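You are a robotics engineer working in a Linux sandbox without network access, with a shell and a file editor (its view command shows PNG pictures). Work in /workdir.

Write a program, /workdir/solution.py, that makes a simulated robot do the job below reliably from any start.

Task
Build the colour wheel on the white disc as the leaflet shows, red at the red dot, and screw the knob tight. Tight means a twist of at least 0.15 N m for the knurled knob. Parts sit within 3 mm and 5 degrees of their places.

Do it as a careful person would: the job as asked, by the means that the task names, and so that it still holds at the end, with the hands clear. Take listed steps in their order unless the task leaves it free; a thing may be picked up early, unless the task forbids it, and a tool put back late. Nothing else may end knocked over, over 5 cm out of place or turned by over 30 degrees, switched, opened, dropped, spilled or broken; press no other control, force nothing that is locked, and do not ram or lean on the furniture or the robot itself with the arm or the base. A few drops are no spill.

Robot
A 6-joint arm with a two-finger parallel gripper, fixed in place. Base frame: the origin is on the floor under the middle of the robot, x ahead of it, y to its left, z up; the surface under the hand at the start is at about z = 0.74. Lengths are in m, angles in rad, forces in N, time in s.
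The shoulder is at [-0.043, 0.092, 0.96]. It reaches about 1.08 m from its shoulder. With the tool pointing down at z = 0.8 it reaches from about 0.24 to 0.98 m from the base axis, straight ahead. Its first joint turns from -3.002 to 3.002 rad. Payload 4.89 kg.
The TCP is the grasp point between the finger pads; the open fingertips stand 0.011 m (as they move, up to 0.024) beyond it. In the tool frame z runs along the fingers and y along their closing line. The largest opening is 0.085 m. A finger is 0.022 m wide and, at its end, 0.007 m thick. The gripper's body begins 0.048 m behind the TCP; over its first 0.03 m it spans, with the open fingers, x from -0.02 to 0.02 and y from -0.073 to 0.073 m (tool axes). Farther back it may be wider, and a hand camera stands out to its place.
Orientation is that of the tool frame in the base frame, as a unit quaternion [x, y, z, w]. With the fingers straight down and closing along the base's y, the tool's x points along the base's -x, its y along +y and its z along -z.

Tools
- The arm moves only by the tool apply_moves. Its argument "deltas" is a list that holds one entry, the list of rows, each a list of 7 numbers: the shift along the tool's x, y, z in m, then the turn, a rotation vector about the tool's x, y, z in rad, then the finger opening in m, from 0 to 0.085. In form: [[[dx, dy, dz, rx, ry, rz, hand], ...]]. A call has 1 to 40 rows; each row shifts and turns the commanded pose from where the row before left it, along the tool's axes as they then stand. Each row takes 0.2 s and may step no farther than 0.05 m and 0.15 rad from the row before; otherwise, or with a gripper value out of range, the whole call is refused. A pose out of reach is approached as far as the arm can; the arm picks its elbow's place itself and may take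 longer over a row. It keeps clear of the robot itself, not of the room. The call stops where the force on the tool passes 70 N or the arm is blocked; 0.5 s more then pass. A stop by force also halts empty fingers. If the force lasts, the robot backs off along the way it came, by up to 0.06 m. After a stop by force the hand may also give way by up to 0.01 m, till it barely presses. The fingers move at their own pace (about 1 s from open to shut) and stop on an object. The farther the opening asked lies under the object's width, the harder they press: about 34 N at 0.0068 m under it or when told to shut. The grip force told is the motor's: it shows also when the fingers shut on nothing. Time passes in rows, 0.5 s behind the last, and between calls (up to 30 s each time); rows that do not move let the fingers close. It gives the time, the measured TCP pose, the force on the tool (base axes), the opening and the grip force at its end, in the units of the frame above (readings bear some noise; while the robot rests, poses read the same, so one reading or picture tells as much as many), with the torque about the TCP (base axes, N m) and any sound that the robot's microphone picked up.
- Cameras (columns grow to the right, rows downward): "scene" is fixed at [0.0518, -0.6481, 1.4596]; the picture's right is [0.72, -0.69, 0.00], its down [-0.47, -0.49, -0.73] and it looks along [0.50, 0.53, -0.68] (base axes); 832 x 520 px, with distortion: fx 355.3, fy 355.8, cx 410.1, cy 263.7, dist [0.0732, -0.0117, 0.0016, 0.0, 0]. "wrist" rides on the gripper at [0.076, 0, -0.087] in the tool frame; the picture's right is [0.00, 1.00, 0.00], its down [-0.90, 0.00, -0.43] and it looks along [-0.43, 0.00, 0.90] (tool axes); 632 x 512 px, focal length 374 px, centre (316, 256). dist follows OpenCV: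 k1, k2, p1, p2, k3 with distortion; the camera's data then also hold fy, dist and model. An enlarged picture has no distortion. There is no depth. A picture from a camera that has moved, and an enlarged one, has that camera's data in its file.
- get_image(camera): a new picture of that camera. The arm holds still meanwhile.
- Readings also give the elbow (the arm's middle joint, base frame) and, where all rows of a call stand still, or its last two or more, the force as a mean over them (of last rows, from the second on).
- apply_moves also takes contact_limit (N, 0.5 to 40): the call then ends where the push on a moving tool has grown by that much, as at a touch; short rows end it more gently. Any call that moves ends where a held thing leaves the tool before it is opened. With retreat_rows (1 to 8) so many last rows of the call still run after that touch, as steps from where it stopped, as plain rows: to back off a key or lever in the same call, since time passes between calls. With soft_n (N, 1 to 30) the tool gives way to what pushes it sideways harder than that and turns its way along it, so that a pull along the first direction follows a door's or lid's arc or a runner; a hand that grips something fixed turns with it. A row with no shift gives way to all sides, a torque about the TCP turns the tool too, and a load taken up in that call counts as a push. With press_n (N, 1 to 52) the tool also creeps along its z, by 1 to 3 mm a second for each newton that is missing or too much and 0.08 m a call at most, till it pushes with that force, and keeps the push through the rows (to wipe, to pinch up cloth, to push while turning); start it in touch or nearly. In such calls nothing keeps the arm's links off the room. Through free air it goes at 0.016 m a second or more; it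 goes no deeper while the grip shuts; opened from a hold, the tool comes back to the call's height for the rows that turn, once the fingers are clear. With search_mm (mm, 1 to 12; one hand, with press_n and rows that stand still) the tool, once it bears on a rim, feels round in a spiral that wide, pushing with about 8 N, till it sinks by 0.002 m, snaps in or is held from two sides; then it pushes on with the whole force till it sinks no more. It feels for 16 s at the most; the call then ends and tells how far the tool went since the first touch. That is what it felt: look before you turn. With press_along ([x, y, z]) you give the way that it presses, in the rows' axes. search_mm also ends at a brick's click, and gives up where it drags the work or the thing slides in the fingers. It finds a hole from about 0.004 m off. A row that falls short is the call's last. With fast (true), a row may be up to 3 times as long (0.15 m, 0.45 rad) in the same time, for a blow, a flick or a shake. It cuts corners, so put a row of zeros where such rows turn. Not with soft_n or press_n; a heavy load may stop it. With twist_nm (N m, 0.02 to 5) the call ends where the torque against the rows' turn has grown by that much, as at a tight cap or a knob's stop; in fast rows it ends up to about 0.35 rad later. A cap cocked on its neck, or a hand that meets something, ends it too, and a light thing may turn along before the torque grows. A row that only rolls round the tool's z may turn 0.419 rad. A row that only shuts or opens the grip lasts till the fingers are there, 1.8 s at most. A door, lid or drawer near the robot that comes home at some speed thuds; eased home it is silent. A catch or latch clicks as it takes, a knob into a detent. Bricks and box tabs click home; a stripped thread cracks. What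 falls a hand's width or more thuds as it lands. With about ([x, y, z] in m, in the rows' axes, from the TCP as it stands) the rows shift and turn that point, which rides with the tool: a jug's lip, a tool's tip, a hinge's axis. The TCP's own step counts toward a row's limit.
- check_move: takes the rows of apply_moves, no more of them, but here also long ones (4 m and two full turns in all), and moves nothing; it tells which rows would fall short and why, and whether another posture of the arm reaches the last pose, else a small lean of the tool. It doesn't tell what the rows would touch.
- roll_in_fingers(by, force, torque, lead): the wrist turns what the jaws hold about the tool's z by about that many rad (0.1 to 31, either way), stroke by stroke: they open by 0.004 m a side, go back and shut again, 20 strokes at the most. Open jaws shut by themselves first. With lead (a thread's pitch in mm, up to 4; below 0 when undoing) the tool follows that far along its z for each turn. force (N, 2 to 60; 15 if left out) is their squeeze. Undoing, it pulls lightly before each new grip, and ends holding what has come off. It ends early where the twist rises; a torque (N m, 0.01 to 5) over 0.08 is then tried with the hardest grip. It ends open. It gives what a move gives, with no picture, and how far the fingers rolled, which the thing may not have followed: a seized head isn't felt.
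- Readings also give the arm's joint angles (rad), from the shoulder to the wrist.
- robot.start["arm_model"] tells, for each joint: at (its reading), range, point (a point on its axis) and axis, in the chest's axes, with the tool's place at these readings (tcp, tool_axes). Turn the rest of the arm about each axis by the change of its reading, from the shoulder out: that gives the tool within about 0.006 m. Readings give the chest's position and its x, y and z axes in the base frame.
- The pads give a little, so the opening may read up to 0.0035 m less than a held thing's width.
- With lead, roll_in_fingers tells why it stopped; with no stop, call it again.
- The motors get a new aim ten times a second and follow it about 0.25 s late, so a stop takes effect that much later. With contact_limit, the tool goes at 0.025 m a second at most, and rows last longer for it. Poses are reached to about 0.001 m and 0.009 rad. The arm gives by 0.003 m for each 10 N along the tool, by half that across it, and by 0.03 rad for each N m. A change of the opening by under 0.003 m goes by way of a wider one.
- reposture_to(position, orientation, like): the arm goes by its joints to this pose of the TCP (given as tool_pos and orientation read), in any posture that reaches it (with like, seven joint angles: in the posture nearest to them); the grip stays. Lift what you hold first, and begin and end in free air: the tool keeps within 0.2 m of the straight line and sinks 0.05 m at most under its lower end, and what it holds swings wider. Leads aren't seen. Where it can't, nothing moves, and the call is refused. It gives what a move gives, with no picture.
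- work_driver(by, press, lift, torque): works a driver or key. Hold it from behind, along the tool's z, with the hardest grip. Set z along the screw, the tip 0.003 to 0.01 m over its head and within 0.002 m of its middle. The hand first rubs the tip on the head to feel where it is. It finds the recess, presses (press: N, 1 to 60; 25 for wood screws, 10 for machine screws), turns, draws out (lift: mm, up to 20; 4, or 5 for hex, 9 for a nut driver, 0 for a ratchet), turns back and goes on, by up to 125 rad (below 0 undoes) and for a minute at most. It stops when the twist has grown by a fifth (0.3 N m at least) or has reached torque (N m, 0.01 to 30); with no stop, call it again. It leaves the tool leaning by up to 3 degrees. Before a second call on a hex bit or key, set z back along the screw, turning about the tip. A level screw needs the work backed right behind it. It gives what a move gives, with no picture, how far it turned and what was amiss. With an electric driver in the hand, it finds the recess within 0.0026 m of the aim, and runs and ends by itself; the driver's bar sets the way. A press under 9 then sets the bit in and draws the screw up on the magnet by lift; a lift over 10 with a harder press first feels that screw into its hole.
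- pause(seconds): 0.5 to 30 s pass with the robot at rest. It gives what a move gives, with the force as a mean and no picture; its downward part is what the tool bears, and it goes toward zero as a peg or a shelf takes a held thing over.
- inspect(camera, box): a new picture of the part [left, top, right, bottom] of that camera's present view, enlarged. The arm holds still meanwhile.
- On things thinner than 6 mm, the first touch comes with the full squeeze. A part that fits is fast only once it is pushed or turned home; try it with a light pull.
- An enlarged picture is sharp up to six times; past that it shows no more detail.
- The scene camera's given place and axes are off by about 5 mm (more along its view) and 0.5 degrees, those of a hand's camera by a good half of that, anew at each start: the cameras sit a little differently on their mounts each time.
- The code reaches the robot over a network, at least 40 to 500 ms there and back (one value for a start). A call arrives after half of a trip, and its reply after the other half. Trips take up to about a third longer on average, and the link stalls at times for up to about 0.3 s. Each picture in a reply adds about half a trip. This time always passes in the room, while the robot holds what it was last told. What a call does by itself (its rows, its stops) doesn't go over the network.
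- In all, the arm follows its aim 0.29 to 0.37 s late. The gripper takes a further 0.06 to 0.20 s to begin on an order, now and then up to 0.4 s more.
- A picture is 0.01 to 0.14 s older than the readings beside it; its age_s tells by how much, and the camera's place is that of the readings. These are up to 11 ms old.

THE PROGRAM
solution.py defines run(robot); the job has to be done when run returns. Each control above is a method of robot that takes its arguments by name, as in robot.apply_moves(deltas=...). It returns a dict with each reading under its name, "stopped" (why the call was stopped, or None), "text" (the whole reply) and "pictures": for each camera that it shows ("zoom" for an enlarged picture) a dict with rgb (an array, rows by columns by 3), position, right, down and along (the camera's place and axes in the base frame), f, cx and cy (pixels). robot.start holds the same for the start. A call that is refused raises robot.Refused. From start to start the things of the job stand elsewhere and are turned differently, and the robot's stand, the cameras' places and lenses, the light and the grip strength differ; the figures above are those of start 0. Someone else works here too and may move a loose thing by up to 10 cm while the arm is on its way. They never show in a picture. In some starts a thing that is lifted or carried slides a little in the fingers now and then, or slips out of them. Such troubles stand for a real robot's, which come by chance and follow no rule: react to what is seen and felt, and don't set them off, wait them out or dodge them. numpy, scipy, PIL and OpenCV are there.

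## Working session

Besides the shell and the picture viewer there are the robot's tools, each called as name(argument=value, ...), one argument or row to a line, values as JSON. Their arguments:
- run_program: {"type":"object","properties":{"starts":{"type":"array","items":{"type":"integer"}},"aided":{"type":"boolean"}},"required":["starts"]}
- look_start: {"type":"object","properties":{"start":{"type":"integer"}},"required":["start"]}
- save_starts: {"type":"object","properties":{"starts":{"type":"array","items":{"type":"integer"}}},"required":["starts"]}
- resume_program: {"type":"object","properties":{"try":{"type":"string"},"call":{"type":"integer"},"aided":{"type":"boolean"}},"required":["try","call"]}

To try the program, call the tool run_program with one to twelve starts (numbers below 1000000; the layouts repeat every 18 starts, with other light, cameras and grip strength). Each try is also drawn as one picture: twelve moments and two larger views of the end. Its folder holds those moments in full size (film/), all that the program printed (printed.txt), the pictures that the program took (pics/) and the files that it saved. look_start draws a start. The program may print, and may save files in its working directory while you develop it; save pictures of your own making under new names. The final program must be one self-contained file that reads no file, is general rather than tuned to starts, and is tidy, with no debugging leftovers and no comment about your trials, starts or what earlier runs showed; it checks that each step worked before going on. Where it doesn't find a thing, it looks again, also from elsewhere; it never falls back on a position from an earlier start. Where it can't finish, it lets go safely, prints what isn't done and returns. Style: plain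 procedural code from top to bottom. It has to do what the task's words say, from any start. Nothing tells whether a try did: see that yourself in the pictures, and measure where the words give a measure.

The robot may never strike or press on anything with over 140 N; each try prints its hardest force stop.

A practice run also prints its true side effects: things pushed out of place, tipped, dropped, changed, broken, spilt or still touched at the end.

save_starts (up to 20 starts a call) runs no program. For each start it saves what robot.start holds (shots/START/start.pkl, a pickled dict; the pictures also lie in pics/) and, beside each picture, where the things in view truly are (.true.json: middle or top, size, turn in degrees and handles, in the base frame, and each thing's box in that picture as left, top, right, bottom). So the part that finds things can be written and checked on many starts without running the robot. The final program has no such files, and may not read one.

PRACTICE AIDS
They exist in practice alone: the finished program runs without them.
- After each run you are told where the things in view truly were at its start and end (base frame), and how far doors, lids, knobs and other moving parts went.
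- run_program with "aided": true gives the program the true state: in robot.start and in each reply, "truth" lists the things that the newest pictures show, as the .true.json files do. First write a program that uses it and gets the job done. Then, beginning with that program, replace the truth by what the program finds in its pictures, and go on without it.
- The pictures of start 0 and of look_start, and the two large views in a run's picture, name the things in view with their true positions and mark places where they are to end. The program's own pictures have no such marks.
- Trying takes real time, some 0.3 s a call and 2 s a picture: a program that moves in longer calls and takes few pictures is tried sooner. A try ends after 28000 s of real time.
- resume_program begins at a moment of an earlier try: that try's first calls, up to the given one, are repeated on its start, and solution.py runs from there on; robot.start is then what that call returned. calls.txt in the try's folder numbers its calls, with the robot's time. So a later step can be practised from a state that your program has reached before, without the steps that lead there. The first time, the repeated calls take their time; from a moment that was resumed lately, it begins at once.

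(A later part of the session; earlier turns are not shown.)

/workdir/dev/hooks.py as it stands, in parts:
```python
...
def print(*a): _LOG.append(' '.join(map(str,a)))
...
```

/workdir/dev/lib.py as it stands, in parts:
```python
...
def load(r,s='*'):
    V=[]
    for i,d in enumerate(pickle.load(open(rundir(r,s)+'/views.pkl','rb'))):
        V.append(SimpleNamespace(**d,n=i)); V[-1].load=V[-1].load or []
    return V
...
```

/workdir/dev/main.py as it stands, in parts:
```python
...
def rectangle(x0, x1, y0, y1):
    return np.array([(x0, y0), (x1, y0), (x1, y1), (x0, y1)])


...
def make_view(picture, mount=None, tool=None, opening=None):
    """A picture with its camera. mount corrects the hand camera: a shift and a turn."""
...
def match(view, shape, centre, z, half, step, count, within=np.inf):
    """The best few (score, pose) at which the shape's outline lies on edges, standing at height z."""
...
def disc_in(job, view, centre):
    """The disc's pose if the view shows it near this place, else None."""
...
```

```bash
cd /workdir && cat > dev/final_ends.txt <<'E'
1017 9 | .301 .787 -3 | .297 .721 177 .251 .743 132 .235 .791 87 .257 .836 42 .304 .853 -3 .35 .831 -49 .367 .783 -93 .345 .738 -138 | -123 | .301 .787 -8
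1018 149 | .78 .478 -44 | .734 .431 136 .714 .477 91 .733 .524 46 .779 .544 1 .826 .525 -44 .846 .479 -89 .827 .432 -134 .781 .412 -179 | -164 | .78 .478 152
1019 -176 | .69 -.182 -91 | .624 -.181 89 .644 -.135 45 .691 -.116 -1 .737 -.136 -45 .757 -.182 -91 .737 -.229 -136 .69 -.248 179 .644 -.228 134 | 29 | .69 -.182 -168
1020 -5 | .33 .666 2 | .332 .601 -178 .285 .618 137 .264 .664 92 .282 .711 47 .327 .732 2 .375 .715 -43 .396 .669 -88 .378 .622 -133 | -118 | .33 .666 6
1021 -42 | .659 -.129 -90 | .593 -.129 89 .613 -.082 45 .66 -.063 -1 .706 -.083 -46 .725 -.13 -91 .705 -.176 -135 .659 -.195 180 .612 -.175 135 | -90 | .659 -.129 -56
1022 62 | .656 -.196 -89 | .59 -.197 92 .608 -.15 46 .655 -.13 1 .702 -.148 -44 .722 -.194 -88 .704 -.241 -134 .658 -.261 -178 .611 -.243 136 | 32 | .656 -.196 71
1023 -173 | .678 .442 -45 | .63 .396 134 .611 .443 89 .631 .489 45 .678 .508 0 .724 .488 -45 .743 .441 -90 .724 .395 -135 .677 .376 180 | -166 | .678 .442 -168
1024 -5 | .743 .3 -38 | .702 .248 142 .677 .292 96 .691 .341 52 .735 .365 7 .784 .351 -38 .808 .307 -83 .795 .259 -128 .75 .234 -173 | 81 | .743 .3 -16
1025 72 | .677 .368 -40 | .635 .317 141 .612 .361 95 .626 .41 51 .671 .433 6 .719 .419 -39 .743 .374 -84 .728 .326 -129 .683 .302 -174 | -39 | .677 .368 70
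1026 113 | .699 .375 -45 | .653 .328 135 .634 .375 90 .653 .422 45 .699 .441 0 .746 .422 -45 .765 .375 -90 .746 .328 -135 .699 .309 -180 | -45 | .699 .375 74
1027 177 | .329 .66 0 | .329 .594 180 .282 .613 135 .263 .66 90 .283 .707 45 .329 .726 0 .376 .706 -46 .395 .659 -90 .375 .613 -135 | 0 | .329 .66 179
1028 94 | .645 .397 -40 | .602 .346 139 .579 .391 94 .594 .439 49 .639 .462 5 .687 .447 -40 .71 .402 -86 .695 .354 -130 .65 .331 -176 | 80 | .645 .397 96
1029 162 | .777 .479 135 | .824 .525 -45 .843 .478 -90 .824 .432 -135 .777 .413 179 .73 .433 134 .712 .479 90 .731 .526 45 .778 .545 -1 | 15 | .777 .479 165
1030 148 | .664 .339 -45 | .617 .293 135 .598 .339 90 .617 .386 45 .664 .405 0 .71 .386 -45 .73 .339 -90 .71 .293 -135 .663 .274 180 | -45 | .664 .339 145
1031 180 | .745 .342 -50 | .695 .3 130 .68 .348 85 .703 .393 40 .751 .408 -4 .796 .385 -49 .811 .337 -94 .787 .292 -140 .739 .276 175 | -49 | .745 .342 179
1032 -114 | .793 .377 47 | .841 .332 -133 .795 .311 -178 .748 .329 137 .727 .375 92 .744 .422 47 .79 .443 2 .838 .425 -43 .859 .38 -88 | -73 | .793 .377 -119
1033 -37 | .735 .339 -45 | .688 .292 135 .669 .339 90 .688 .386 45 .735 .405 0 .782 .385 -45 .801 .339 -90 .781 .292 -135 .735 .273 -180 | -45 | .735 .339 -48
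1034 37 | .684 -.223 -83 | .619 -.231 97 .632 -.182 52 .676 -.157 7 .725 -.171 -37 .75 -.214 -82 .736 -.263 -128 .692 -.288 -173 .644 -.275 142 | 157 | .684 -.223 14
E
cat > dev/fe.py <<'E'
import glob,json,sys,numpy as np
w=lambda a,p=360:(a+p/2)%p-p/2
for L in open(sys.argv[1]):
    P=[list(map(float,p.split())) for p in L.split('|')]
    s,k0=P[0]; D=P[1]; B=np.array(P[2]).reshape(8,3); an=np.radians(D[2]-90-45*np.arange(8))
    e=1000*np.hypot(B[:,0]-D[0]-.066*np.cos(an),B[:,1]-D[1]-.066*np.sin(an)); a=abs(w(B[:,2]-D[2]-180+45*np.arange(8)))
    d=sorted(glob.glob('/workdir/runs/*_start%d'%s))[0]
    C=[l.split()[-1] for l in open(d+'/calls.txt')]
    F=sorted([f for f in glob.glob(d+'/pics/*.json') if not f.split('/')[-1].startswith('000_')],key=lambda f:int(f.split('/')[-1].split('_')[0]))
    n=C[:C.index('roll_in_fingers')].count('get_image')
    assert len(F)==C.count('get_image'),(len(F),C.count('get_image'))
    J=[json.load(open(f)) for f in F[n-2:n]]
    y=[np.degrees(np.arctan2(j['right'][1],j['right'][0])) for j in J]
    print(int(s),'blocks %.1f mm %.0f deg'%(e.max(),a.max()),'pointer %.0f deg'%w(P[3][0]-D[2],120),'knob past seat %.0f deg'%w(k0+y[1]-y[0]-P[4][2]),'rolls',C.count('roll_in_fingers'),[np.round(j['position'],3).tolist() for j in J])
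E
python3 dev/fe.py dev/final_ends.txt
```

```text
1017 blocks 1.0 mm 1 deg pointer 0 deg knob past seat 23 deg rolls 5 [[0.465, 0.659, 0.893], [0.271, 0.72, 0.931]]
1018 blocks 0.5 mm 0 deg pointer 0 deg knob past seat 23 deg rolls 5 [[0.751, 0.253, 0.892], [0.712, 0.445, 0.932]]
1019 blocks 1.5 mm 1 deg pointer 0 deg knob past seat 22 deg rolls 5 [[0.429, -0.292, 0.889], [0.621, -0.141, 0.93]]
1020 blocks 1.0 mm 0 deg pointer 0 deg knob past seat 20 deg rolls 5 [[0.521, 0.515, 0.894], [0.294, 0.597, 0.93]]
1021 blocks 1.0 mm 1 deg pointer 0 deg knob past seat 24 deg rolls 5 [[0.594, -0.344, 0.894], [0.588, -0.105, 0.932]]
1022 blocks 1.3 mm 1 deg pointer 1 deg knob past seat 22 deg rolls 5 [[0.556, -0.398, 0.894], [0.593, -0.159, 0.93]]
1023 blocks 1.5 mm 1 deg pointer -1 deg knob past seat 19 deg rolls 5 [[0.528, 0.222, 0.894], [0.609, 0.41, 0.928]]
1024 blocks 1.2 mm 1 deg pointer -1 deg knob past seat 24 deg rolls 5 [[0.579, 0.111, 0.895], [0.671, 0.283, 0.93]]
1025 blocks 1.5 mm 1 deg pointer 1 deg knob past seat 22 deg rolls 5 [[0.611, 0.141, 0.893], [0.605, 0.341, 0.932]]
1026 blocks 1.0 mm 0 deg pointer 0 deg knob past seat 25 deg rolls 5 [[0.552, 0.202, 0.894], [0.626, 0.354, 0.932]]
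1027 blocks 1.0 mm 1 deg pointer 0 deg knob past seat 28 deg rolls 5 [[0.375, 0.424, 0.892], [0.293, 0.594, 0.93]]
1028 blocks 1.1 mm 1 deg pointer 0 deg knob past seat 17 deg rolls 5 [[0.375, 0.229, 0.894], [0.576, 0.372, 0.929]]
1029 blocks 1.0 mm 1 deg pointer 0 deg knob past seat 21 deg rolls 5 [[0.648, 0.272, 0.891], [0.709, 0.447, 0.934]]
1030 blocks 1.4 mm 0 deg pointer 0 deg knob past seat 18 deg rolls 5 [[0.654, 0.09, 0.893], [0.592, 0.318, 0.934]]
1031 blocks 0.8 mm 1 deg pointer 1 deg knob past seat 21 deg rolls 5 [[0.576, 0.198, 0.892], [0.673, 0.315, 0.931]]
1032 blocks 0.7 mm 0 deg pointer 0 deg knob past seat 22 deg rolls 5 [[0.739, 0.13, 0.895], [0.719, 0.354, 0.93]]
1033 blocks 0.7 mm 0 deg pointer 0 deg knob past seat 26 deg rolls 5 [[0.787, 0.094, 0.892], [0.661, 0.319, 0.932]]
1034 blocks 1.1 mm 1 deg pointer 0 deg knob past seat 20 deg rolls 5 [[0.441, -0.124, 0.893], [0.619, -0.18, 0.931]]
```

```bash
cd /workdir && python3 - <<'E'
import glob,json,sys,numpy as np
from PIL import Image
from types import SimpleNamespace
sys.path.insert(0,'/workdir/dev')
import main as m
d='runs/037_start1020/pics/'
F=sorted(glob.glob(d+'*wrist.png'))[1:13]
job=SimpleNamespace(table=0.74,fitted={})
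for f in F:
    j=json.load(open(f[:-3]+'json')); j['rgb']=np.array(Image.open(f).convert('RGB'))
    v=m.make_view(j)
    p=m.disc_in(job,v,np.array([0.34,0.69,0.74]))
    print(f.split('/')[-1],None if p is None else p[:2,3].round(3))
for f in sorted(glob.glob(d+'*scene.png')):
    j=json.load(open(f[:-3]+'json')); j['rgb']=np.array(Image.open(f).convert('RGB'))
    v=m.make_view(j)
    s,p=m.match(v,m.DISC,(0.34,0.69),0.74,0.3,0.004,1)[0]; print(f.split('/')[-1],round(s,2),p[:2,3].round(3))
E
```

```text
003_wrist.png [0.348 0.722]
011_wrist.png None
014_wrist.png None
016_wrist.png None
019_wrist.png [0.33  0.668]
022_wrist.png [0.332 0.67 ]
029_wrist.png [0.332 0.666]
032_wrist.png [0.332 0.668]
034_wrist.png None
037_wrist.png [0.33  0.668]
040_wrist.png [0.332 0.67 ]
042_wrist.png [0.33 0.67]
000_scene.png 0.78 [0.336 0.722]
001_scene.png 0.77 [0.336 0.722]
```

```bash
cd /workdir && cat > dev/m_all.py <<'E'
import glob,sys
from PIL import Image, ImageDraw
d=glob.glob('/workdir/runs/*_start%s'%sys.argv[1])[0]
C=[l.split() for l in open(d+'/calls.txt') if 'get_image' in l]
F=sorted([f for f in glob.glob(d+'/pics/*.png') if not f.split('/')[-1].startswith('000_')],key=lambda f:int(f.split('/')[-1].split('_')[0]))
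a,b=int(sys.argv[2]),int(sys.argv[3]); n=int(sys.argv[4]) if len(sys.argv)>4 else 7
S=list(zip(range(len(F)),F,C))[a:b]; w=1400//n; h=w*512//632
W=Image.new('RGB',(n*w,-(-len(S)//n)*h))
for i,(k,f,c) in enumerate(S):
    im=Image.open(f).convert('RGB').resize((w,h)); D=ImageDraw.Draw(im); D.rectangle((0,0,105,12),fill='black'); D.text((2,1),'%d c%s %ss'%(k,c[0],c[1]),fill='yellow'); W.paste(im,(i%n*w,i//n*h))
W.save('/workdir/dev/m_%s.png'%sys.argv[1])
E
python3 dev/m_all.py 1025 11 70; python3 dev/m_all.py 1023 11 70
```

```text
(no output)
```

View /workdir/dev/m_1025.png

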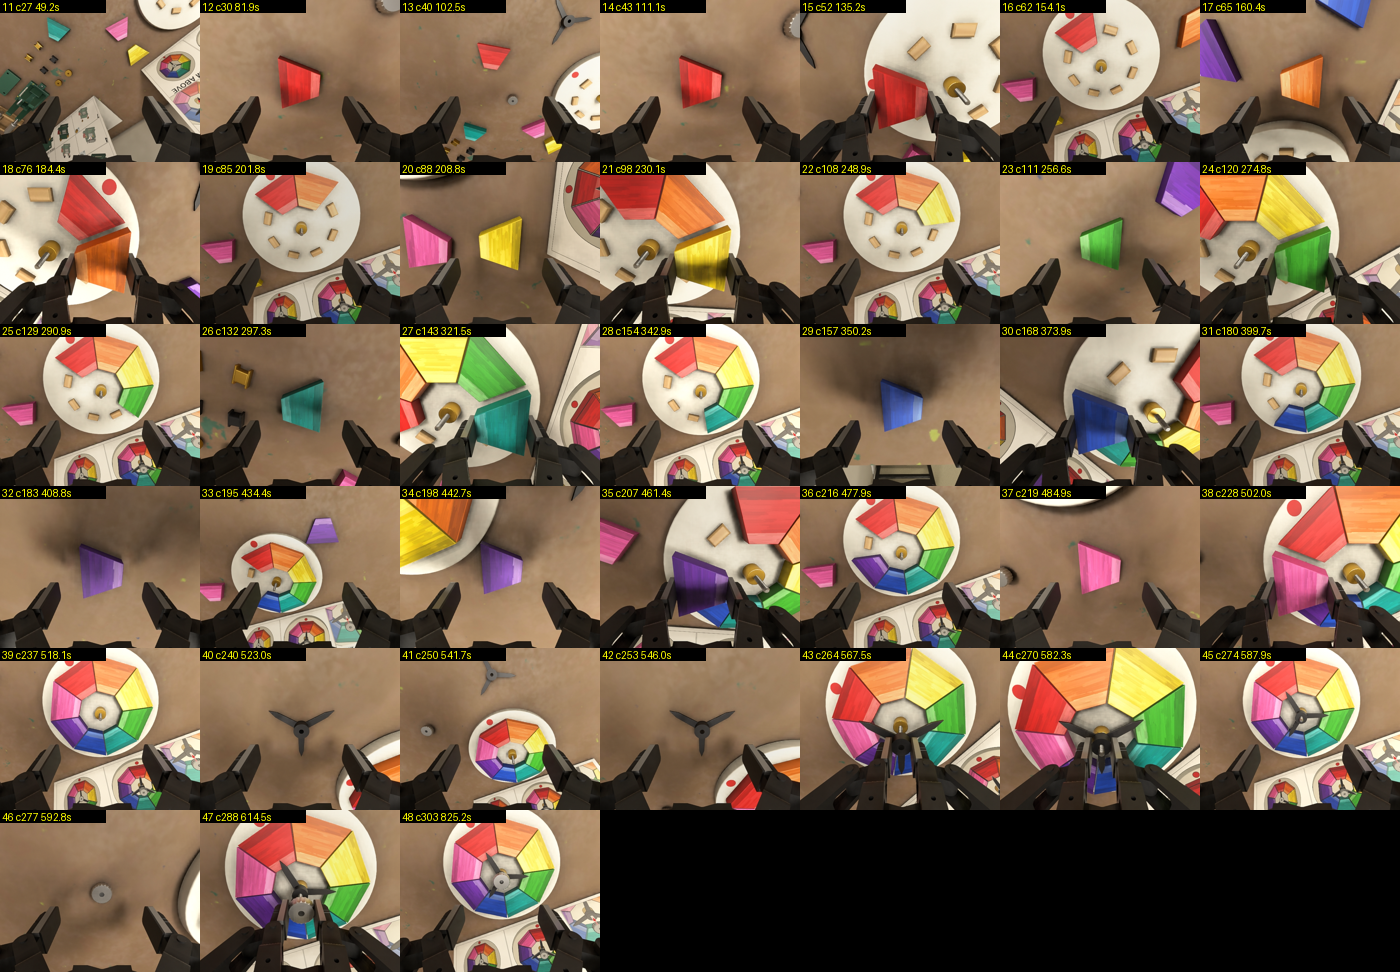

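View /workdir/dev/m_1023.png

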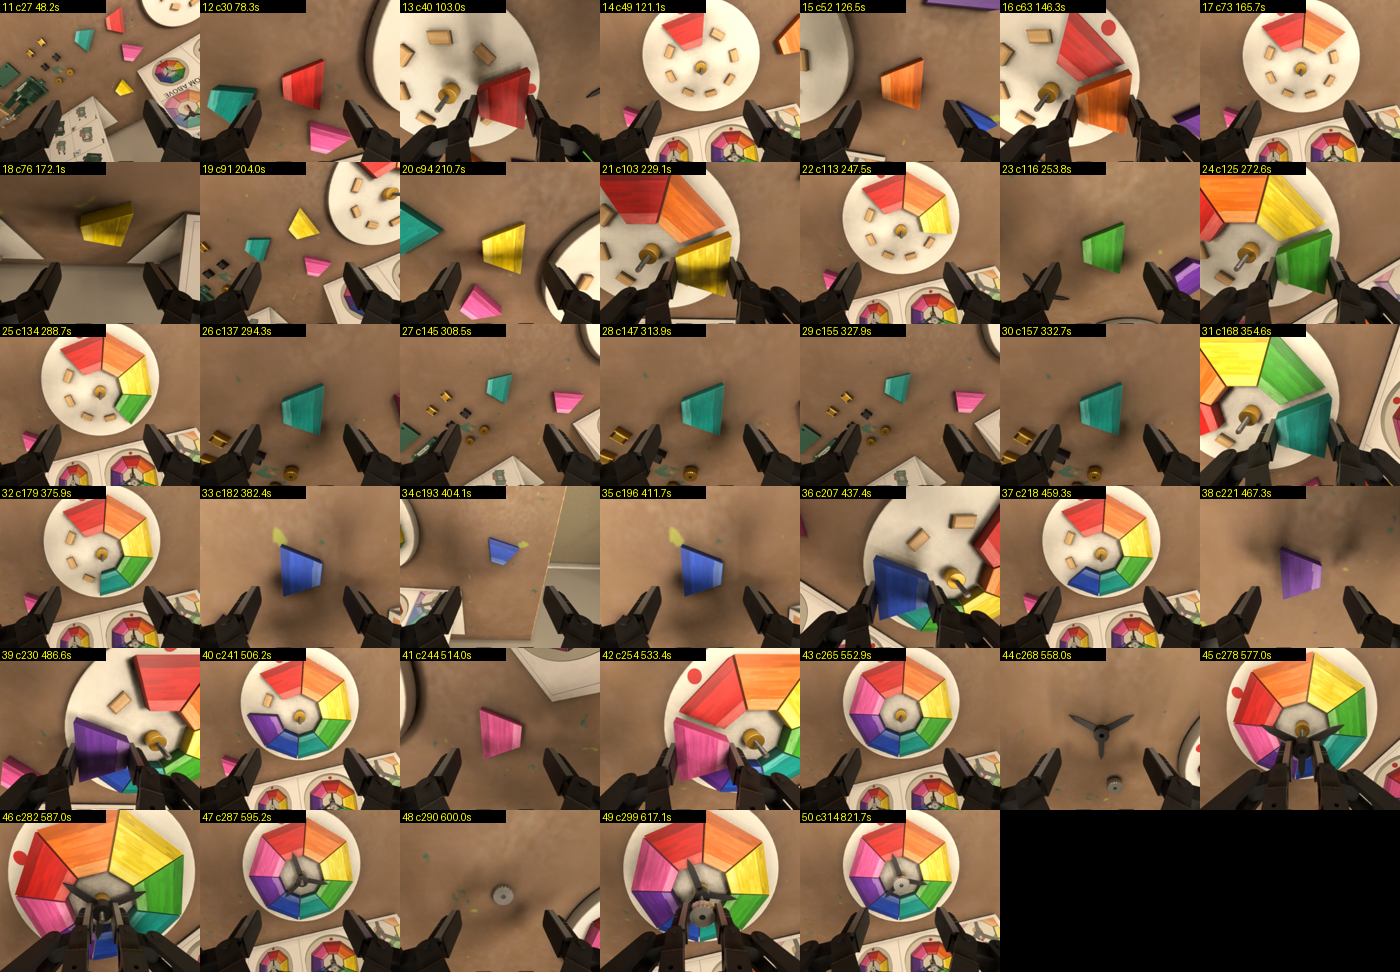

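```bash
cd /workdir && python3 dev/m_all.py 1031 36 52 5; python3 dev/m_all.py 1020 40 62 7; python3 dev/m_all.py 1029 15 29 7; python3 - <<'E'
from PIL import Image
A=[Image.open('/workdir/dev/m_%s.png'%s) for s in (1031,1020,1029)]
W=Image.new('RGB',(1400,sum(a.height+12 for a in A)),'white'); y=0
for a in A: W.paste(a,(0,y)); y+=a.height+12
W.save('/workdir/dev/m_three.png'); print(W.size)
E
```

```text
(1400, 1524)
```

View /workdir/dev/m_three.png

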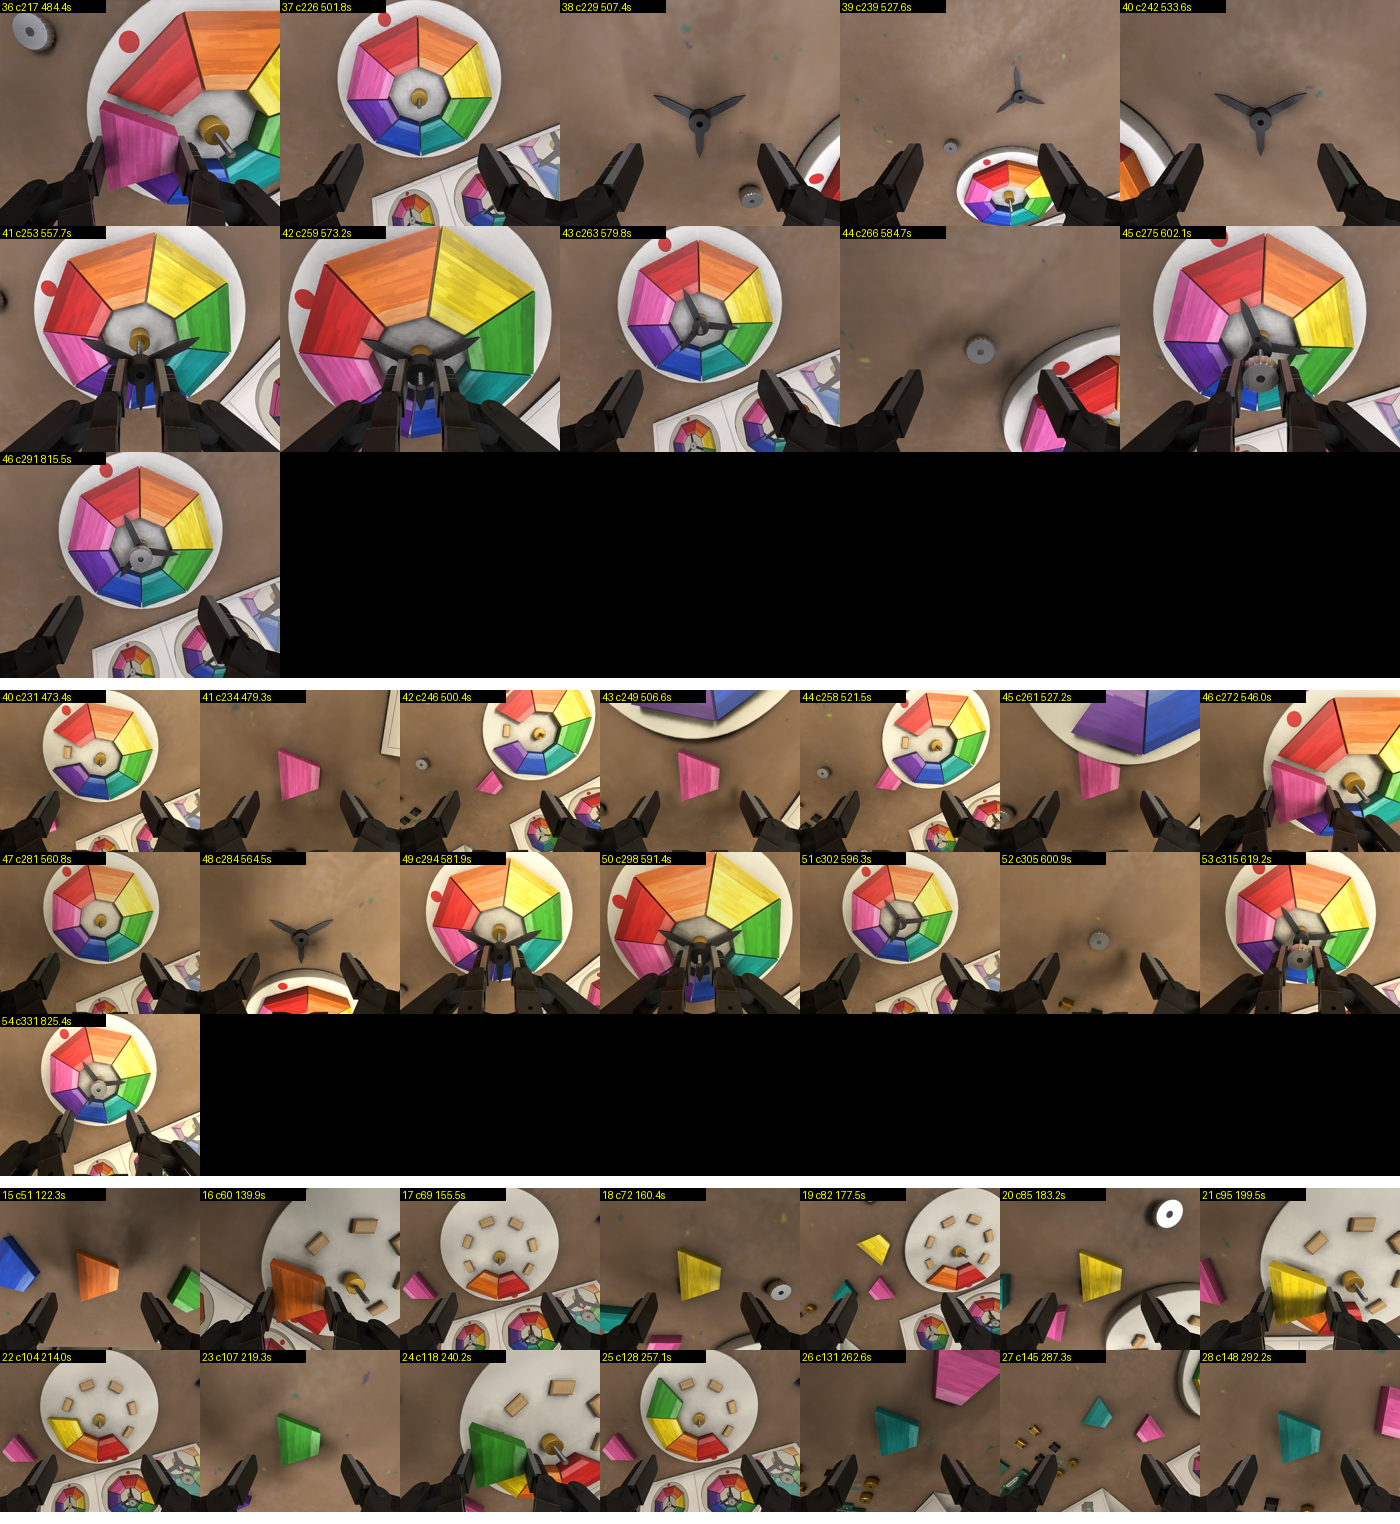

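run_program(
  starts=[20011,31337,47002,58213,64444,77775,81236,99997,123458,250009,500001,777772],
)

```text
start 20011: the program ran to its end; ended at 787 s after 277 calls; force stops 0; side effects: none; picture: runs/039_start20011/film.png
truly, at the start (base frame, m): wheel disc middle [0.66, -0.13, 0.773], turned -90.0 degrees; red colour block middle [0.506, -0.418, 0.748], turned -27.0 degrees; orange colour block middle [0.674, 0.051, 0.748], turned -82.0 degrees; yellow colour block middle [0.79, -0.443, 0.748], turned -180.0 degrees; green colour block middle [0.553, 0.072, 0.748], turned 59.0 degrees; teal colour block middle [0.389, -0.281, 0.748], turned -132.0 degrees; blue colour block middle [0.767, 0.064, 0.748], turned -146.0 degrees; purple colour block middle [0.449, 0.03, 0.748], turned 173.0 degrees; pink colour block middle [0.567, -0.31, 0.748], turned 68.0 degrees; three-armed pointer middle [0.382, -0.146, 0.747], turned -41.0 degrees; knurled knob middle [0.659, -0.383, 0.748], turned -42.0 degrees
truly, at the end (base frame, m): wheel disc middle [0.659, -0.129, 0.773], turned -89.0 degrees; red colour block middle [0.593, -0.13, 0.77], turned 91.0 degrees; orange colour block middle [0.612, -0.083, 0.77], turned 46.0 degrees; yellow colour block middle [0.658, -0.063, 0.77], turned 1.0 degrees; green colour block middle [0.705, -0.081, 0.77], turned -44.0 degrees; teal colour block middle [0.725, -0.128, 0.77], turned -89.0 degrees; blue colour block middle [0.706, -0.175, 0.77], turned -134.0 degrees; purple colour block middle [0.659, -0.195, 0.77], turned -179.0 degrees; pink colour block middle [0.613, -0.176, 0.77], turned 136.0 degrees; three-armed pointer middle [0.646, -0.129, 0.786], turned -89.0 degrees; knurled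 knob middle [0.659, -0.129, 0.801], turned -66.0 degrees; leaflet middle [0.929, -0.13, 0.873], turned -90.0 degrees
the orange part slipped out of the fingers
the wheel is built and the knob is tight

start 31337: the program ran to its end; ended at 782 s after 286 calls; force stops 0; side effects: none; picture: runs/039_start31337/film.png
truly, at the start (base frame, m): wheel disc middle [0.678, 0.368, 0.773], turned -40.0 degrees; red colour block middle [0.569, 0.076, 0.748], turned 73.0 degrees; orange colour block middle [0.552, 0.509, 0.748], turned -41.0 degrees; yellow colour block middle [0.874, 0.281, 0.748], turned -49.0 degrees; green colour block middle [0.355, 0.377, 0.748], turned -91.0 degrees; teal colour block middle [0.811, 0.016, 0.748], turned 65.0 degrees; blue colour block middle [0.5, 0.611, 0.748], turned -46.0 degrees; purple colour block middle [0.449, 0.446, 0.748], turned -31.0 degrees; pink colour block middle [0.804, 0.217, 0.748], turned 118.0 degrees; three-armed pointer middle [0.487, 0.247, 0.747], turned -56.0 degrees; knurled knob middle [0.686, 0.143, 0.748], turned 72.0 degrees
truly, at the end (base frame, m): wheel disc middle [0.677, 0.368, 0.773], turned -39.0 degrees; red colour block middle [0.635, 0.317, 0.77], turned 141.0 degrees; orange colour block middle [0.611, 0.361, 0.77], turned 96.0 degrees; yellow colour block middle [0.626, 0.41, 0.77], turned 51.0 degrees; green colour block middle [0.67, 0.434, 0.77], turned 6.0 degrees; teal colour block middle [0.718, 0.42, 0.77], turned -39.0 degrees; blue colour block middle [0.743, 0.375, 0.77], turned -84.0 degrees; purple colour block middle [0.728, 0.327, 0.77], turned -129.0 degrees; pink colour block middle [0.684, 0.303, 0.77], turned -173.0 degrees; three-armed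 pointer middle [0.668, 0.358, 0.786], turned -38.0 degrees; knurled knob middle [0.677, 0.368, 0.801], turned 70.0 degrees; leaflet middle [0.855, 0.529, 0.873], turned -45.0 degrees
the knob part slipped out of the fingers
the wheel is built and the knob is tight

start 47002: the program ran to its end; ended at 843 s after 275 calls; force stops 0; side effects: none; picture: runs/039_start47002/film.png
truly, at the start (base frame, m): wheel disc middle [0.665, 0.339, 0.773], turned -45.0 degrees; red colour block middle [0.792, 0.137, 0.748], turned 132.0 degrees; orange colour block middle [0.612, 0.539, 0.748], turned -34.0 degrees; yellow colour block middle [0.977, 0.212, 0.748], turned -60.0 degrees; green colour block middle [0.348, 0.21, 0.748], turned -39.0 degrees; teal colour block middle [0.611, 0.05, 0.748], turned -138.0 degrees; blue colour block middle [0.51, 0.632, 0.748], turned -115.0 degrees; purple colour block middle [0.46, 0.222, 0.748], turned -59.0 degrees; pink colour block middle [0.845, 0.224, 0.748], turned -138.0 degrees; three-armed pointer middle [0.453, 0.404, 0.747], turned 11.0 degrees; knurled knob middle [0.729, 0.091, 0.748], turned 148.0 degrees; brass spacer middle [0.859, -0.053, 0.746], turned -50.0 degrees; pressure block middle [0.905, -0.007, 0.747], turned -41.0 degrees; brass spacer middle [0.902, -0.095, 0.746], turned -40.0 degrees; pressure block middle [0.948, -0.049, 0.747], turned -49.0 degrees; thumb nut middle [0.955, 0.042, 0.748], turned -45.0 degrees
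truly, at the end (base frame, m): wheel disc middle [0.665, 0.34, 0.773], turned -45.0 degrees; red colour block middle [0.618, 0.293, 0.77], turned 135.0 degrees; orange colour block middle [0.599, 0.34, 0.77], turned 90.0 degrees; yellow colour block middle [0.618, 0.386, 0.77], turned 45.0 degrees; green colour block middle [0.665, 0.406, 0.77], turned 0.0 degrees; teal colour block middle [0.712, 0.386, 0.77], turned -45.0 degrees; blue colour block middle [0.731, 0.339, 0.77], turned -90.0 degrees; purple colour block middle [0.711, 0.293, 0.77], turned -135.0 degrees; pink colour block middle [0.665, 0.274, 0.77], turned -180.0 degrees; three-armed pointer middle [0.655, 0.33, 0.786], turned -45.0 degrees; knurled knob middle [0.665, 0.34, 0.801], turned 142.0 degrees; leaflet middle [0.845, 0.525, 0.873], turned -44.0 degrees
the wheel is built and the knob is tight

start 58213: the program ran to its end; ended at 775 s after 294 calls; force stops 0; side effects: none; picture: runs/039_start58213/film.png
truly, at the start (base frame, m): wheel disc middle [0.33, 0.66, 0.773], turned 0.0 degrees; red colour block middle [0.513, 0.625, 0.748], turned -105.0 degrees; orange colour block middle [0.155, 0.727, 0.748], turned 165.0 degrees; yellow colour block middle [0.588, 0.824, 0.748], turned 90.0 degrees; green colour block middle [0.058, 0.446, 0.748], turned -154.0 degrees; teal colour block middle [0.552, 0.498, 0.748], turned 87.0 degrees; blue colour block middle [0.011, 0.714, 0.748], turned -82.0 degrees; purple colour block middle [0.126, 0.574, 0.748], turned -88.0 degrees; pink colour block middle [0.654, 0.711, 0.748], turned -134.0 degrees; three-armed pointer middle [0.274, 0.451, 0.747], turned 67.0 degrees; knurled knob middle [0.44, 0.462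, 0.748], turned 177.0 degrees
truly, at the end (base frame, m): wheel disc middle [0.329, 0.659, 0.773], turned 0.0 degrees; red colour block middle [0.329, 0.593, 0.77], turned -180.0 degrees; orange colour block middle [0.283, 0.612, 0.77], turned 135.0 degrees; yellow colour block middle [0.263, 0.659, 0.77], turned 90.0 degrees; green colour block middle [0.283, 0.706, 0.77], turned 45.0 degrees; teal colour block middle [0.329, 0.725, 0.77], turned 0.0 degrees; blue colour block middle [0.376, 0.705, 0.77], turned -45.0 degrees; purple colour block middle [0.395, 0.659, 0.77], turned -90.0 degrees; pink colour block middle [0.376, 0.612, 0.77], turned -135.0 degrees; three-armed pointer middle [0.329, 0.646, 0.786], turned 0.0 degrees; knurled knob middle [0.329, 0.659, 0.801], turned -174.0 degrees; leaflet middle [0.314, 0.908, 0.873], turned 6.0 degrees
the wheel is built and the knob is tight

start 64444: the program ran to its end; ended at 589 s after 303 calls; force stops 0; side effects: none; picture: runs/039_start64444/film.png
truly, at the start (base frame, m): wheel disc middle [0.665, 0.34, 0.773], turned -45.0 degrees; red colour block middle [0.792, 0.138, 0.748], turned 132.0 degrees; orange colour block middle [0.612, 0.539, 0.748], turned -34.0 degrees; yellow colour block middle [0.977, 0.212, 0.748], turned -60.0 degrees; green colour block middle [0.348, 0.21, 0.748], turned -39.0 degrees; teal colour block middle [0.611, 0.05, 0.748], turned -138.0 degrees; blue colour block middle [0.509, 0.632, 0.748], turned -115.0 degrees; purple colour block middle [0.46, 0.223, 0.748], turned -59.0 degrees; pink colour block middle [0.845, 0.224, 0.748], turned -138.0 degrees; three-armed pointer middle [0.453, 0.404, 0.747], turned 11.0 degrees; knurled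 knob middle [0.729, 0.091, 0.748], turned 148.0 degrees
truly, at the end (base frame, m): wheel disc middle [0.72, 0.373, 0.773], turned -29.0 degrees; red colour block middle [0.69, 0.32, 0.776], turned 151.0 degrees; orange colour block middle [0.656, 0.356, 0.77], turned 106.0 degrees; yellow colour block middle [0.662, 0.405, 0.77], turned 61.0 degrees; green colour block middle [0.702, 0.437, 0.77], turned 16.0 degrees; teal colour block middle [0.752, 0.431, 0.77], turned -29.0 degrees; blue colour block middle [0.783, 0.391, 0.77], turned -74.0 degrees; purple colour block middle [0.777, 0.341, 0.77], turned -119.0 degrees; pink colour block middle [0.845, 0.224, 0.748], turned -138.0 degrees; three-armed pointer middle [0.453, 0.404, 0.747], turned 11.0 degrees; knurled knob middle [0.729, 0.091, 0.748], turned 148.0 degrees; thumb nut middle [0.955, 0.043, 0.748], turned -45.0 degrees; pressure block middle [0.905, -0.007, 0.747], turned -41.0 degrees; leaflet middle [0.854, 0.539, 0.873], turned -44.0 degrees; thumb nut middle [0.997, 0.0, 0.748], turned -45.0 degrees; brass spacer middle [0.859, -0.053, 0.746], turned -50.0 degrees
stopped: the pink part could not be put in its place; not done: pink, pointer, knob

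start 77775: the program ran to its end; ended at 901 s after 328 calls; force stops 0; side effects: none; picture: runs/039_start77775/film.png
truly, at the start (base frame, m): wheel disc middle [0.678, 0.441, 0.773], turned -45.0 degrees; red colour block middle [0.804, 0.281, 0.748], turned 19.0 degrees; orange colour block middle [0.559, 0.58, 0.748], turned 59.0 degrees; yellow colour block middle [1.038, 0.358, 0.748], turned 50.0 degrees; green colour block middle [0.406, 0.374, 0.748], turned 3.0 degrees; teal colour block middle [0.865, 0.19, 0.748], turned -10.0 degrees; blue colour block middle [0.505, 0.697, 0.748], turned 119.0 degrees; purple colour block middle [0.444, 0.513, 0.748], turned -36.0 degrees; pink colour block middle [0.892, 0.353, 0.748], turned 89.0 degrees; three-armed pointer middle [0.509, 0.283, 0.747], turned 172.0 degrees; knurled knob middle [0.603, 0.225, 0.748], turned -173.0 degrees
truly, at the end (base frame, m): wheel disc middle [0.677, 0.441, 0.773], turned -45.0 degrees; red colour block middle [0.63, 0.395, 0.77], turned 135.0 degrees; orange colour block middle [0.611, 0.442, 0.77], turned 90.0 degrees; yellow colour block middle [0.631, 0.488, 0.77], turned 44.0 degrees; green colour block middle [0.678, 0.507, 0.77], turned -1.0 degrees; teal colour block middle [0.724, 0.488, 0.77], turned -46.0 degrees; blue colour block middle [0.743, 0.441, 0.77], turned -90.0 degrees; purple colour block middle [0.723, 0.394, 0.77], turned -135.0 degrees; pink colour block middle [0.677, 0.375, 0.77], turned 180.0 degrees; three-armed pointer middle [0.674, 0.454, 0.786], turned -166.0 degrees; knurled knob middle [0.677, 0.441, 0.801], turned -169.0 degrees; leaflet middle [0.883, 0.615, 0.873], turned -47.0 degrees
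the yellow part slipped out of the fingers
the wheel is built and the knob is tight

start 81236: the program ran to its end; ended at 746 s after 258 calls; force stops 0; side effects: none; picture: runs/039_start81236/film.png
truly, at the start (base frame, m): wheel disc middle [0.646, 0.397, 0.773], turned -41.0 degrees; red colour block middle [0.737, 0.221, 0.748], turned -62.0 degrees; orange colour block middle [0.506, 0.52, 0.748], turned -49.0 degrees; yellow colour block middle [0.853, 0.246, 0.748], turned 80.0 degrees; green colour block middle [0.393, 0.587, 0.748], turned -110.0 degrees; teal colour block middle [0.544, 0.174, 0.748], turned 145.0 degrees; blue colour block middle [0.535, 0.621, 0.748], turned 17.0 degrees; purple colour block middle [0.435, 0.453, 0.748], turned -28.0 degrees; pink colour block middle [0.82, 0.099, 0.748], turned -71.0 degrees; three-armed pointer middle [0.347, 0.294, 0.747], turned 156.0 degrees; knurled knob middle [0.45, 0.233, 0.748], turned 94.0 degrees
truly, at the end (base frame, m): wheel disc middle [0.645, 0.396, 0.773], turned -40.0 degrees; red colour block middle [0.602, 0.346, 0.77], turned 139.0 degrees; orange colour block middle [0.579, 0.391, 0.77], turned 95.0 degrees; yellow colour block middle [0.595, 0.439, 0.77], turned 50.0 degrees; green colour block middle [0.64, 0.462, 0.77], turned 5.0 degrees; teal colour block middle [0.688, 0.447, 0.77], turned -40.0 degrees; blue colour block middle [0.711, 0.402, 0.77], turned -86.0 degrees; purple colour block middle [0.695, 0.354, 0.77], turned -131.0 degrees; pink colour block middle [0.65, 0.331, 0.77], turned -175.0 degrees; three-armed pointer middle [0.658, 0.394, 0.786], turned 80.0 degrees; knurled knob middle [0.645, 0.396, 0.801], turned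 91.0 degrees; leaflet middle [0.819, 0.565, 0.873], turned -45.0 degrees
the wheel is built and the knob is tight

start 99997: the program ran to its end; ended at 774 s after 277 calls; force stops 0; side effects: none; picture: runs/039_start99997/film.png
truly, at the start (base frame, m): wheel disc middle [0.735, 0.339, 0.773], turned -45.0 degrees; red colour block middle [0.812, 0.168, 0.748], turned 113.0 degrees; orange colour block middle [0.603, 0.478, 0.748], turned -29.0 degrees; yellow colour block middle [0.942, 0.283, 0.748], turned -42.0 degrees; green colour block middle [0.436, 0.485, 0.748], turned 73.0 degrees; teal colour block middle [0.736, 0.062, 0.748], turned 121.0 degrees; blue colour block middle [0.686, 0.558, 0.748], turned -44.0 degrees; purple colour block middle [0.482, 0.283, 0.748], turned 52.0 degrees; pink colour block middle [0.913, 0.21, 0.748], turned -45.0 degrees; three-armed pointer middle [0.572, 0.191, 0.747], turned 24.0 degrees; knurled knob middle [0.864, 0.093, 0.748], turned -37.0 degrees
truly, at the end (base frame, m): wheel disc middle [0.735, 0.339, 0.773], turned -45.0 degrees; red colour block middle [0.688, 0.293, 0.77], turned 135.0 degrees; orange colour block middle [0.669, 0.339, 0.77], turned 90.0 degrees; yellow colour block middle [0.688, 0.386, 0.77], turned 45.0 degrees; green colour block middle [0.735, 0.405, 0.77], turned 0.0 degrees; teal colour block middle [0.782, 0.386, 0.77], turned -45.0 degrees; blue colour block middle [0.801, 0.339, 0.77], turned -90.0 degrees; purple colour block middle [0.782, 0.292, 0.77], turned -135.0 degrees; pink colour block middle [0.735, 0.273, 0.77], turned -180.0 degrees; three-armed pointer middle [0.725, 0.33, 0.786], turned -45.0 degrees; knurled knob middle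 [0.735, 0.339, 0.801], turned -47.0 degrees; leaflet middle [0.905, 0.551, 0.873], turned -45.0 degrees
the wheel is built and the knob is tight

start 123458: the program ran to its end; ended at 877 s after 294 calls; force stops 0; side effects: none; picture: runs/039_start123458/film.png
truly, at the start (base frame, m): wheel disc middle [0.657, -0.196, 0.773], turned -88.0 degrees; red colour block middle [0.585, -0.371, 0.748], turned -87.0 degrees; orange colour block middle [0.692, 0.025, 0.748], turned 95.0 degrees; yellow colour block middle [0.767, -0.378, 0.748], turned -97.0 degrees; green colour block middle [0.446, 0.033, 0.748], turned -101.0 degrees; teal colour block middle [0.456, -0.344, 0.748], turned -32.0 degrees; blue colour block middle [0.552, -0.006, 0.748], turned 68.0 degrees; purple colour block middle [0.418, -0.129, 0.748], turned 123.0 degrees; pink colour block middle [0.679, -0.405, 0.748], turned 71.0 degrees; three-armed pointer middle [0.455, -0.24, 0.747], turned 11.0 degrees; knurled knob middle [0.597, -0.465, 0.748], turned 62.0 degrees
truly, at the end (base frame, m): wheel disc middle [0.657, -0.195, 0.773], turned -88.0 degrees; red colour block middle [0.591, -0.197, 0.77], turned 92.0 degrees; orange colour block middle [0.609, -0.15, 0.77], turned 47.0 degrees; yellow colour block middle [0.655, -0.129, 0.77], turned 2.0 degrees; green colour block middle [0.702, -0.147, 0.77], turned -43.0 degrees; teal colour block middle [0.723, -0.193, 0.77], turned -88.0 degrees; blue colour block middle [0.705, -0.24, 0.77], turned -133.0 degrees; purple colour block middle [0.659, -0.261, 0.77], turned -178.0 degrees; pink colour block middle [0.612, -0.243, 0.77], turned 137.0 degrees; three-armed pointer middle [0.663, -0.205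, 0.786], turned 32.0 degrees; knurled knob middle [0.657, -0.195, 0.801], turned 72.0 degrees; leaflet middle [0.929, -0.18, 0.873], turned -90.0 degrees; thumb nut middle [0.655, -0.595, 0.748], turned -90.0 degrees; pressure block middle [0.585, -0.595, 0.747], turned -86.0 degrees
the yellow part slipped out of the fingers
the yellow part slipped out of the fingers
the wheel is built and the knob is tight

start 250009: the program ran to its end; ended at 877 s after 277 calls; force stops 0; side effects: none; picture: runs/039_start250009/film.png
truly, at the start (base frame, m): wheel disc middle [0.735, 0.339, 0.773], turned -45.0 degrees; red colour block middle [0.812, 0.168, 0.748], turned 113.0 degrees; orange colour block middle [0.603, 0.478, 0.748], turned -29.0 degrees; yellow colour block middle [0.942, 0.283, 0.748], turned -42.0 degrees; green colour block middle [0.436, 0.485, 0.748], turned 73.0 degrees; teal colour block middle [0.736, 0.062, 0.748], turned 121.0 degrees; blue colour block middle [0.686, 0.558, 0.748], turned -44.0 degrees; purple colour block middle [0.482, 0.283, 0.748], turned 52.0 degrees; pink colour block middle [0.913, 0.21, 0.748], turned -45.0 degrees; three-armed pointer middle [0.572, 0.191, 0.747], turned 24.0 degrees; knurled knob middle [0.864, 0.093, 0.748], turned -37.0 degrees
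truly, at the end (base frame, m): wheel disc middle [0.734, 0.339, 0.773], turned -45.0 degrees; red colour block middle [0.688, 0.293, 0.77], turned 135.0 degrees; orange colour block middle [0.669, 0.34, 0.77], turned 90.0 degrees; yellow colour block middle [0.688, 0.386, 0.77], turned 45.0 degrees; green colour block middle [0.734, 0.406, 0.77], turned 0.0 degrees; teal colour block middle [0.781, 0.386, 0.77], turned -45.0 degrees; blue colour block middle [0.8, 0.339, 0.77], turned -90.0 degrees; purple colour block middle [0.781, 0.293, 0.77], turned -135.0 degrees; pink colour block middle [0.734, 0.273, 0.77], turned -180.0 degrees; three-armed pointer middle [0.725, 0.33, 0.786], turned -45.0 degrees; knurled knob middle [0.734, 0.339, 0.801], turned -45.0 degrees; leaflet middle [0.905, 0.551, 0.873], turned -45.0 degrees
the wheel is built and the knob is tight

start 500001: the program ran to its end; ended at 819 s after 268 calls; force stops 0; side effects: none; picture: runs/039_start500001/film.png
truly, at the start (base frame, m): wheel disc middle [0.678, 0.441, 0.773], turned -45.0 degrees; red colour block middle [0.804, 0.281, 0.748], turned 19.0 degrees; orange colour block middle [0.559, 0.58, 0.748], turned 59.0 degrees; yellow colour block middle [1.038, 0.358, 0.748], turned 50.0 degrees; green colour block middle [0.406, 0.374, 0.748], turned 3.0 degrees; teal colour block middle [0.865, 0.19, 0.748], turned -10.0 degrees; blue colour block middle [0.505, 0.697, 0.748], turned 119.0 degrees; purple colour block middle [0.444, 0.513, 0.748], turned -36.0 degrees; pink colour block middle [0.892, 0.353, 0.748], turned 89.0 degrees; three-armed pointer middle [0.509, 0.283, 0.747], turned 172.0 degrees; knurled knob middle [0.603, 0.225,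 0.748], turned -173.0 degrees
truly, at the end (base frame, m): wheel disc middle [0.678, 0.441, 0.773], turned -45.0 degrees; red colour block middle [0.631, 0.395, 0.77], turned 135.0 degrees; orange colour block middle [0.612, 0.441, 0.77], turned 90.0 degrees; yellow colour block middle [0.631, 0.488, 0.77], turned 45.0 degrees; green colour block middle [0.678, 0.507, 0.77], turned 0.0 degrees; teal colour block middle [0.725, 0.488, 0.77], turned -45.0 degrees; blue colour block middle [0.744, 0.441, 0.77], turned -90.0 degrees; purple colour block middle [0.724, 0.394, 0.77], turned -135.0 degrees; pink colour block middle [0.678, 0.375, 0.77], turned 180.0 degrees; three-armed pointer middle [0.675, 0.454, 0.786], turned -166.0 degrees; knurled knob middle [0.678, 0.441, 0.801], turned -170.0 degrees; leaflet middle [0.883, 0.615, 0.873], turned -47.0 degrees
the wheel is built and the knob is tight

start 777772: the program ran to its end; ended at 818 s after 318 calls; force stops 0; side effects: none; picture: runs/039_start777772/film.png
truly, at the start (base frame, m): wheel disc middle [0.781, 0.477, 0.773], turned -45.0 degrees; red colour block middle [0.847, 0.143, 0.748], turned 25.0 degrees; orange colour block middle [0.555, 0.222, 0.748], turned 150.0 degrees; yellow colour block middle [1.011, 0.26, 0.748], turned -133.0 degrees; green colour block middle [0.523, 0.398, 0.748], turned -24.0 degrees; teal colour block middle [0.721, 0.142, 0.748], turned 138.0 degrees; blue colour block middle [0.619, 0.699, 0.748], turned -61.0 degrees; purple colour block middle [0.505, 0.529, 0.748], turned -166.0 degrees; pink colour block middle [0.972, 0.395, 0.748], turned -1.0 degrees; three-armed pointer middle [0.655, 0.334, 0.747], turned -156.0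 degrees; knurled knob middle [0.827, 0.254, 0.748], turned 149.0 degrees
truly, at the end (base frame, m): wheel disc middle [0.781, 0.477, 0.773], turned -44.0 degrees; red colour block middle [0.735, 0.43, 0.77], turned 135.0 degrees; orange colour block middle [0.715, 0.476, 0.77], turned 91.0 degrees; yellow colour block middle [0.734, 0.523, 0.77], turned 46.0 degrees; green colour block middle [0.78, 0.543, 0.77], turned 1.0 degrees; teal colour block middle [0.827, 0.524, 0.77], turned -44.0 degrees; blue colour block middle [0.847, 0.478, 0.77], turned -90.0 degrees; purple colour block middle [0.828, 0.431, 0.77], turned -134.0 degrees; pink colour block middle [0.781, 0.411, 0.77], turned -179.0 degrees; three-armed pointer middle [0.777, 0.49, 0.786], turned -165.0 degrees; knurled knob middle [0.781, 0.477, 0.801], turned 157.0 degrees; leaflet middle [0.961, 0.635, 0.873], turned -45.0 degrees
the red part slipped out of the fingers
the green part slipped out of the fingers
the wheel is built and the knob is tight
```

```bash
cd /workdir && python3 dev/m_all.py 64444 0 63 9; grep -c get_image runs/039_start64444/calls.txt
```

```text
69
```

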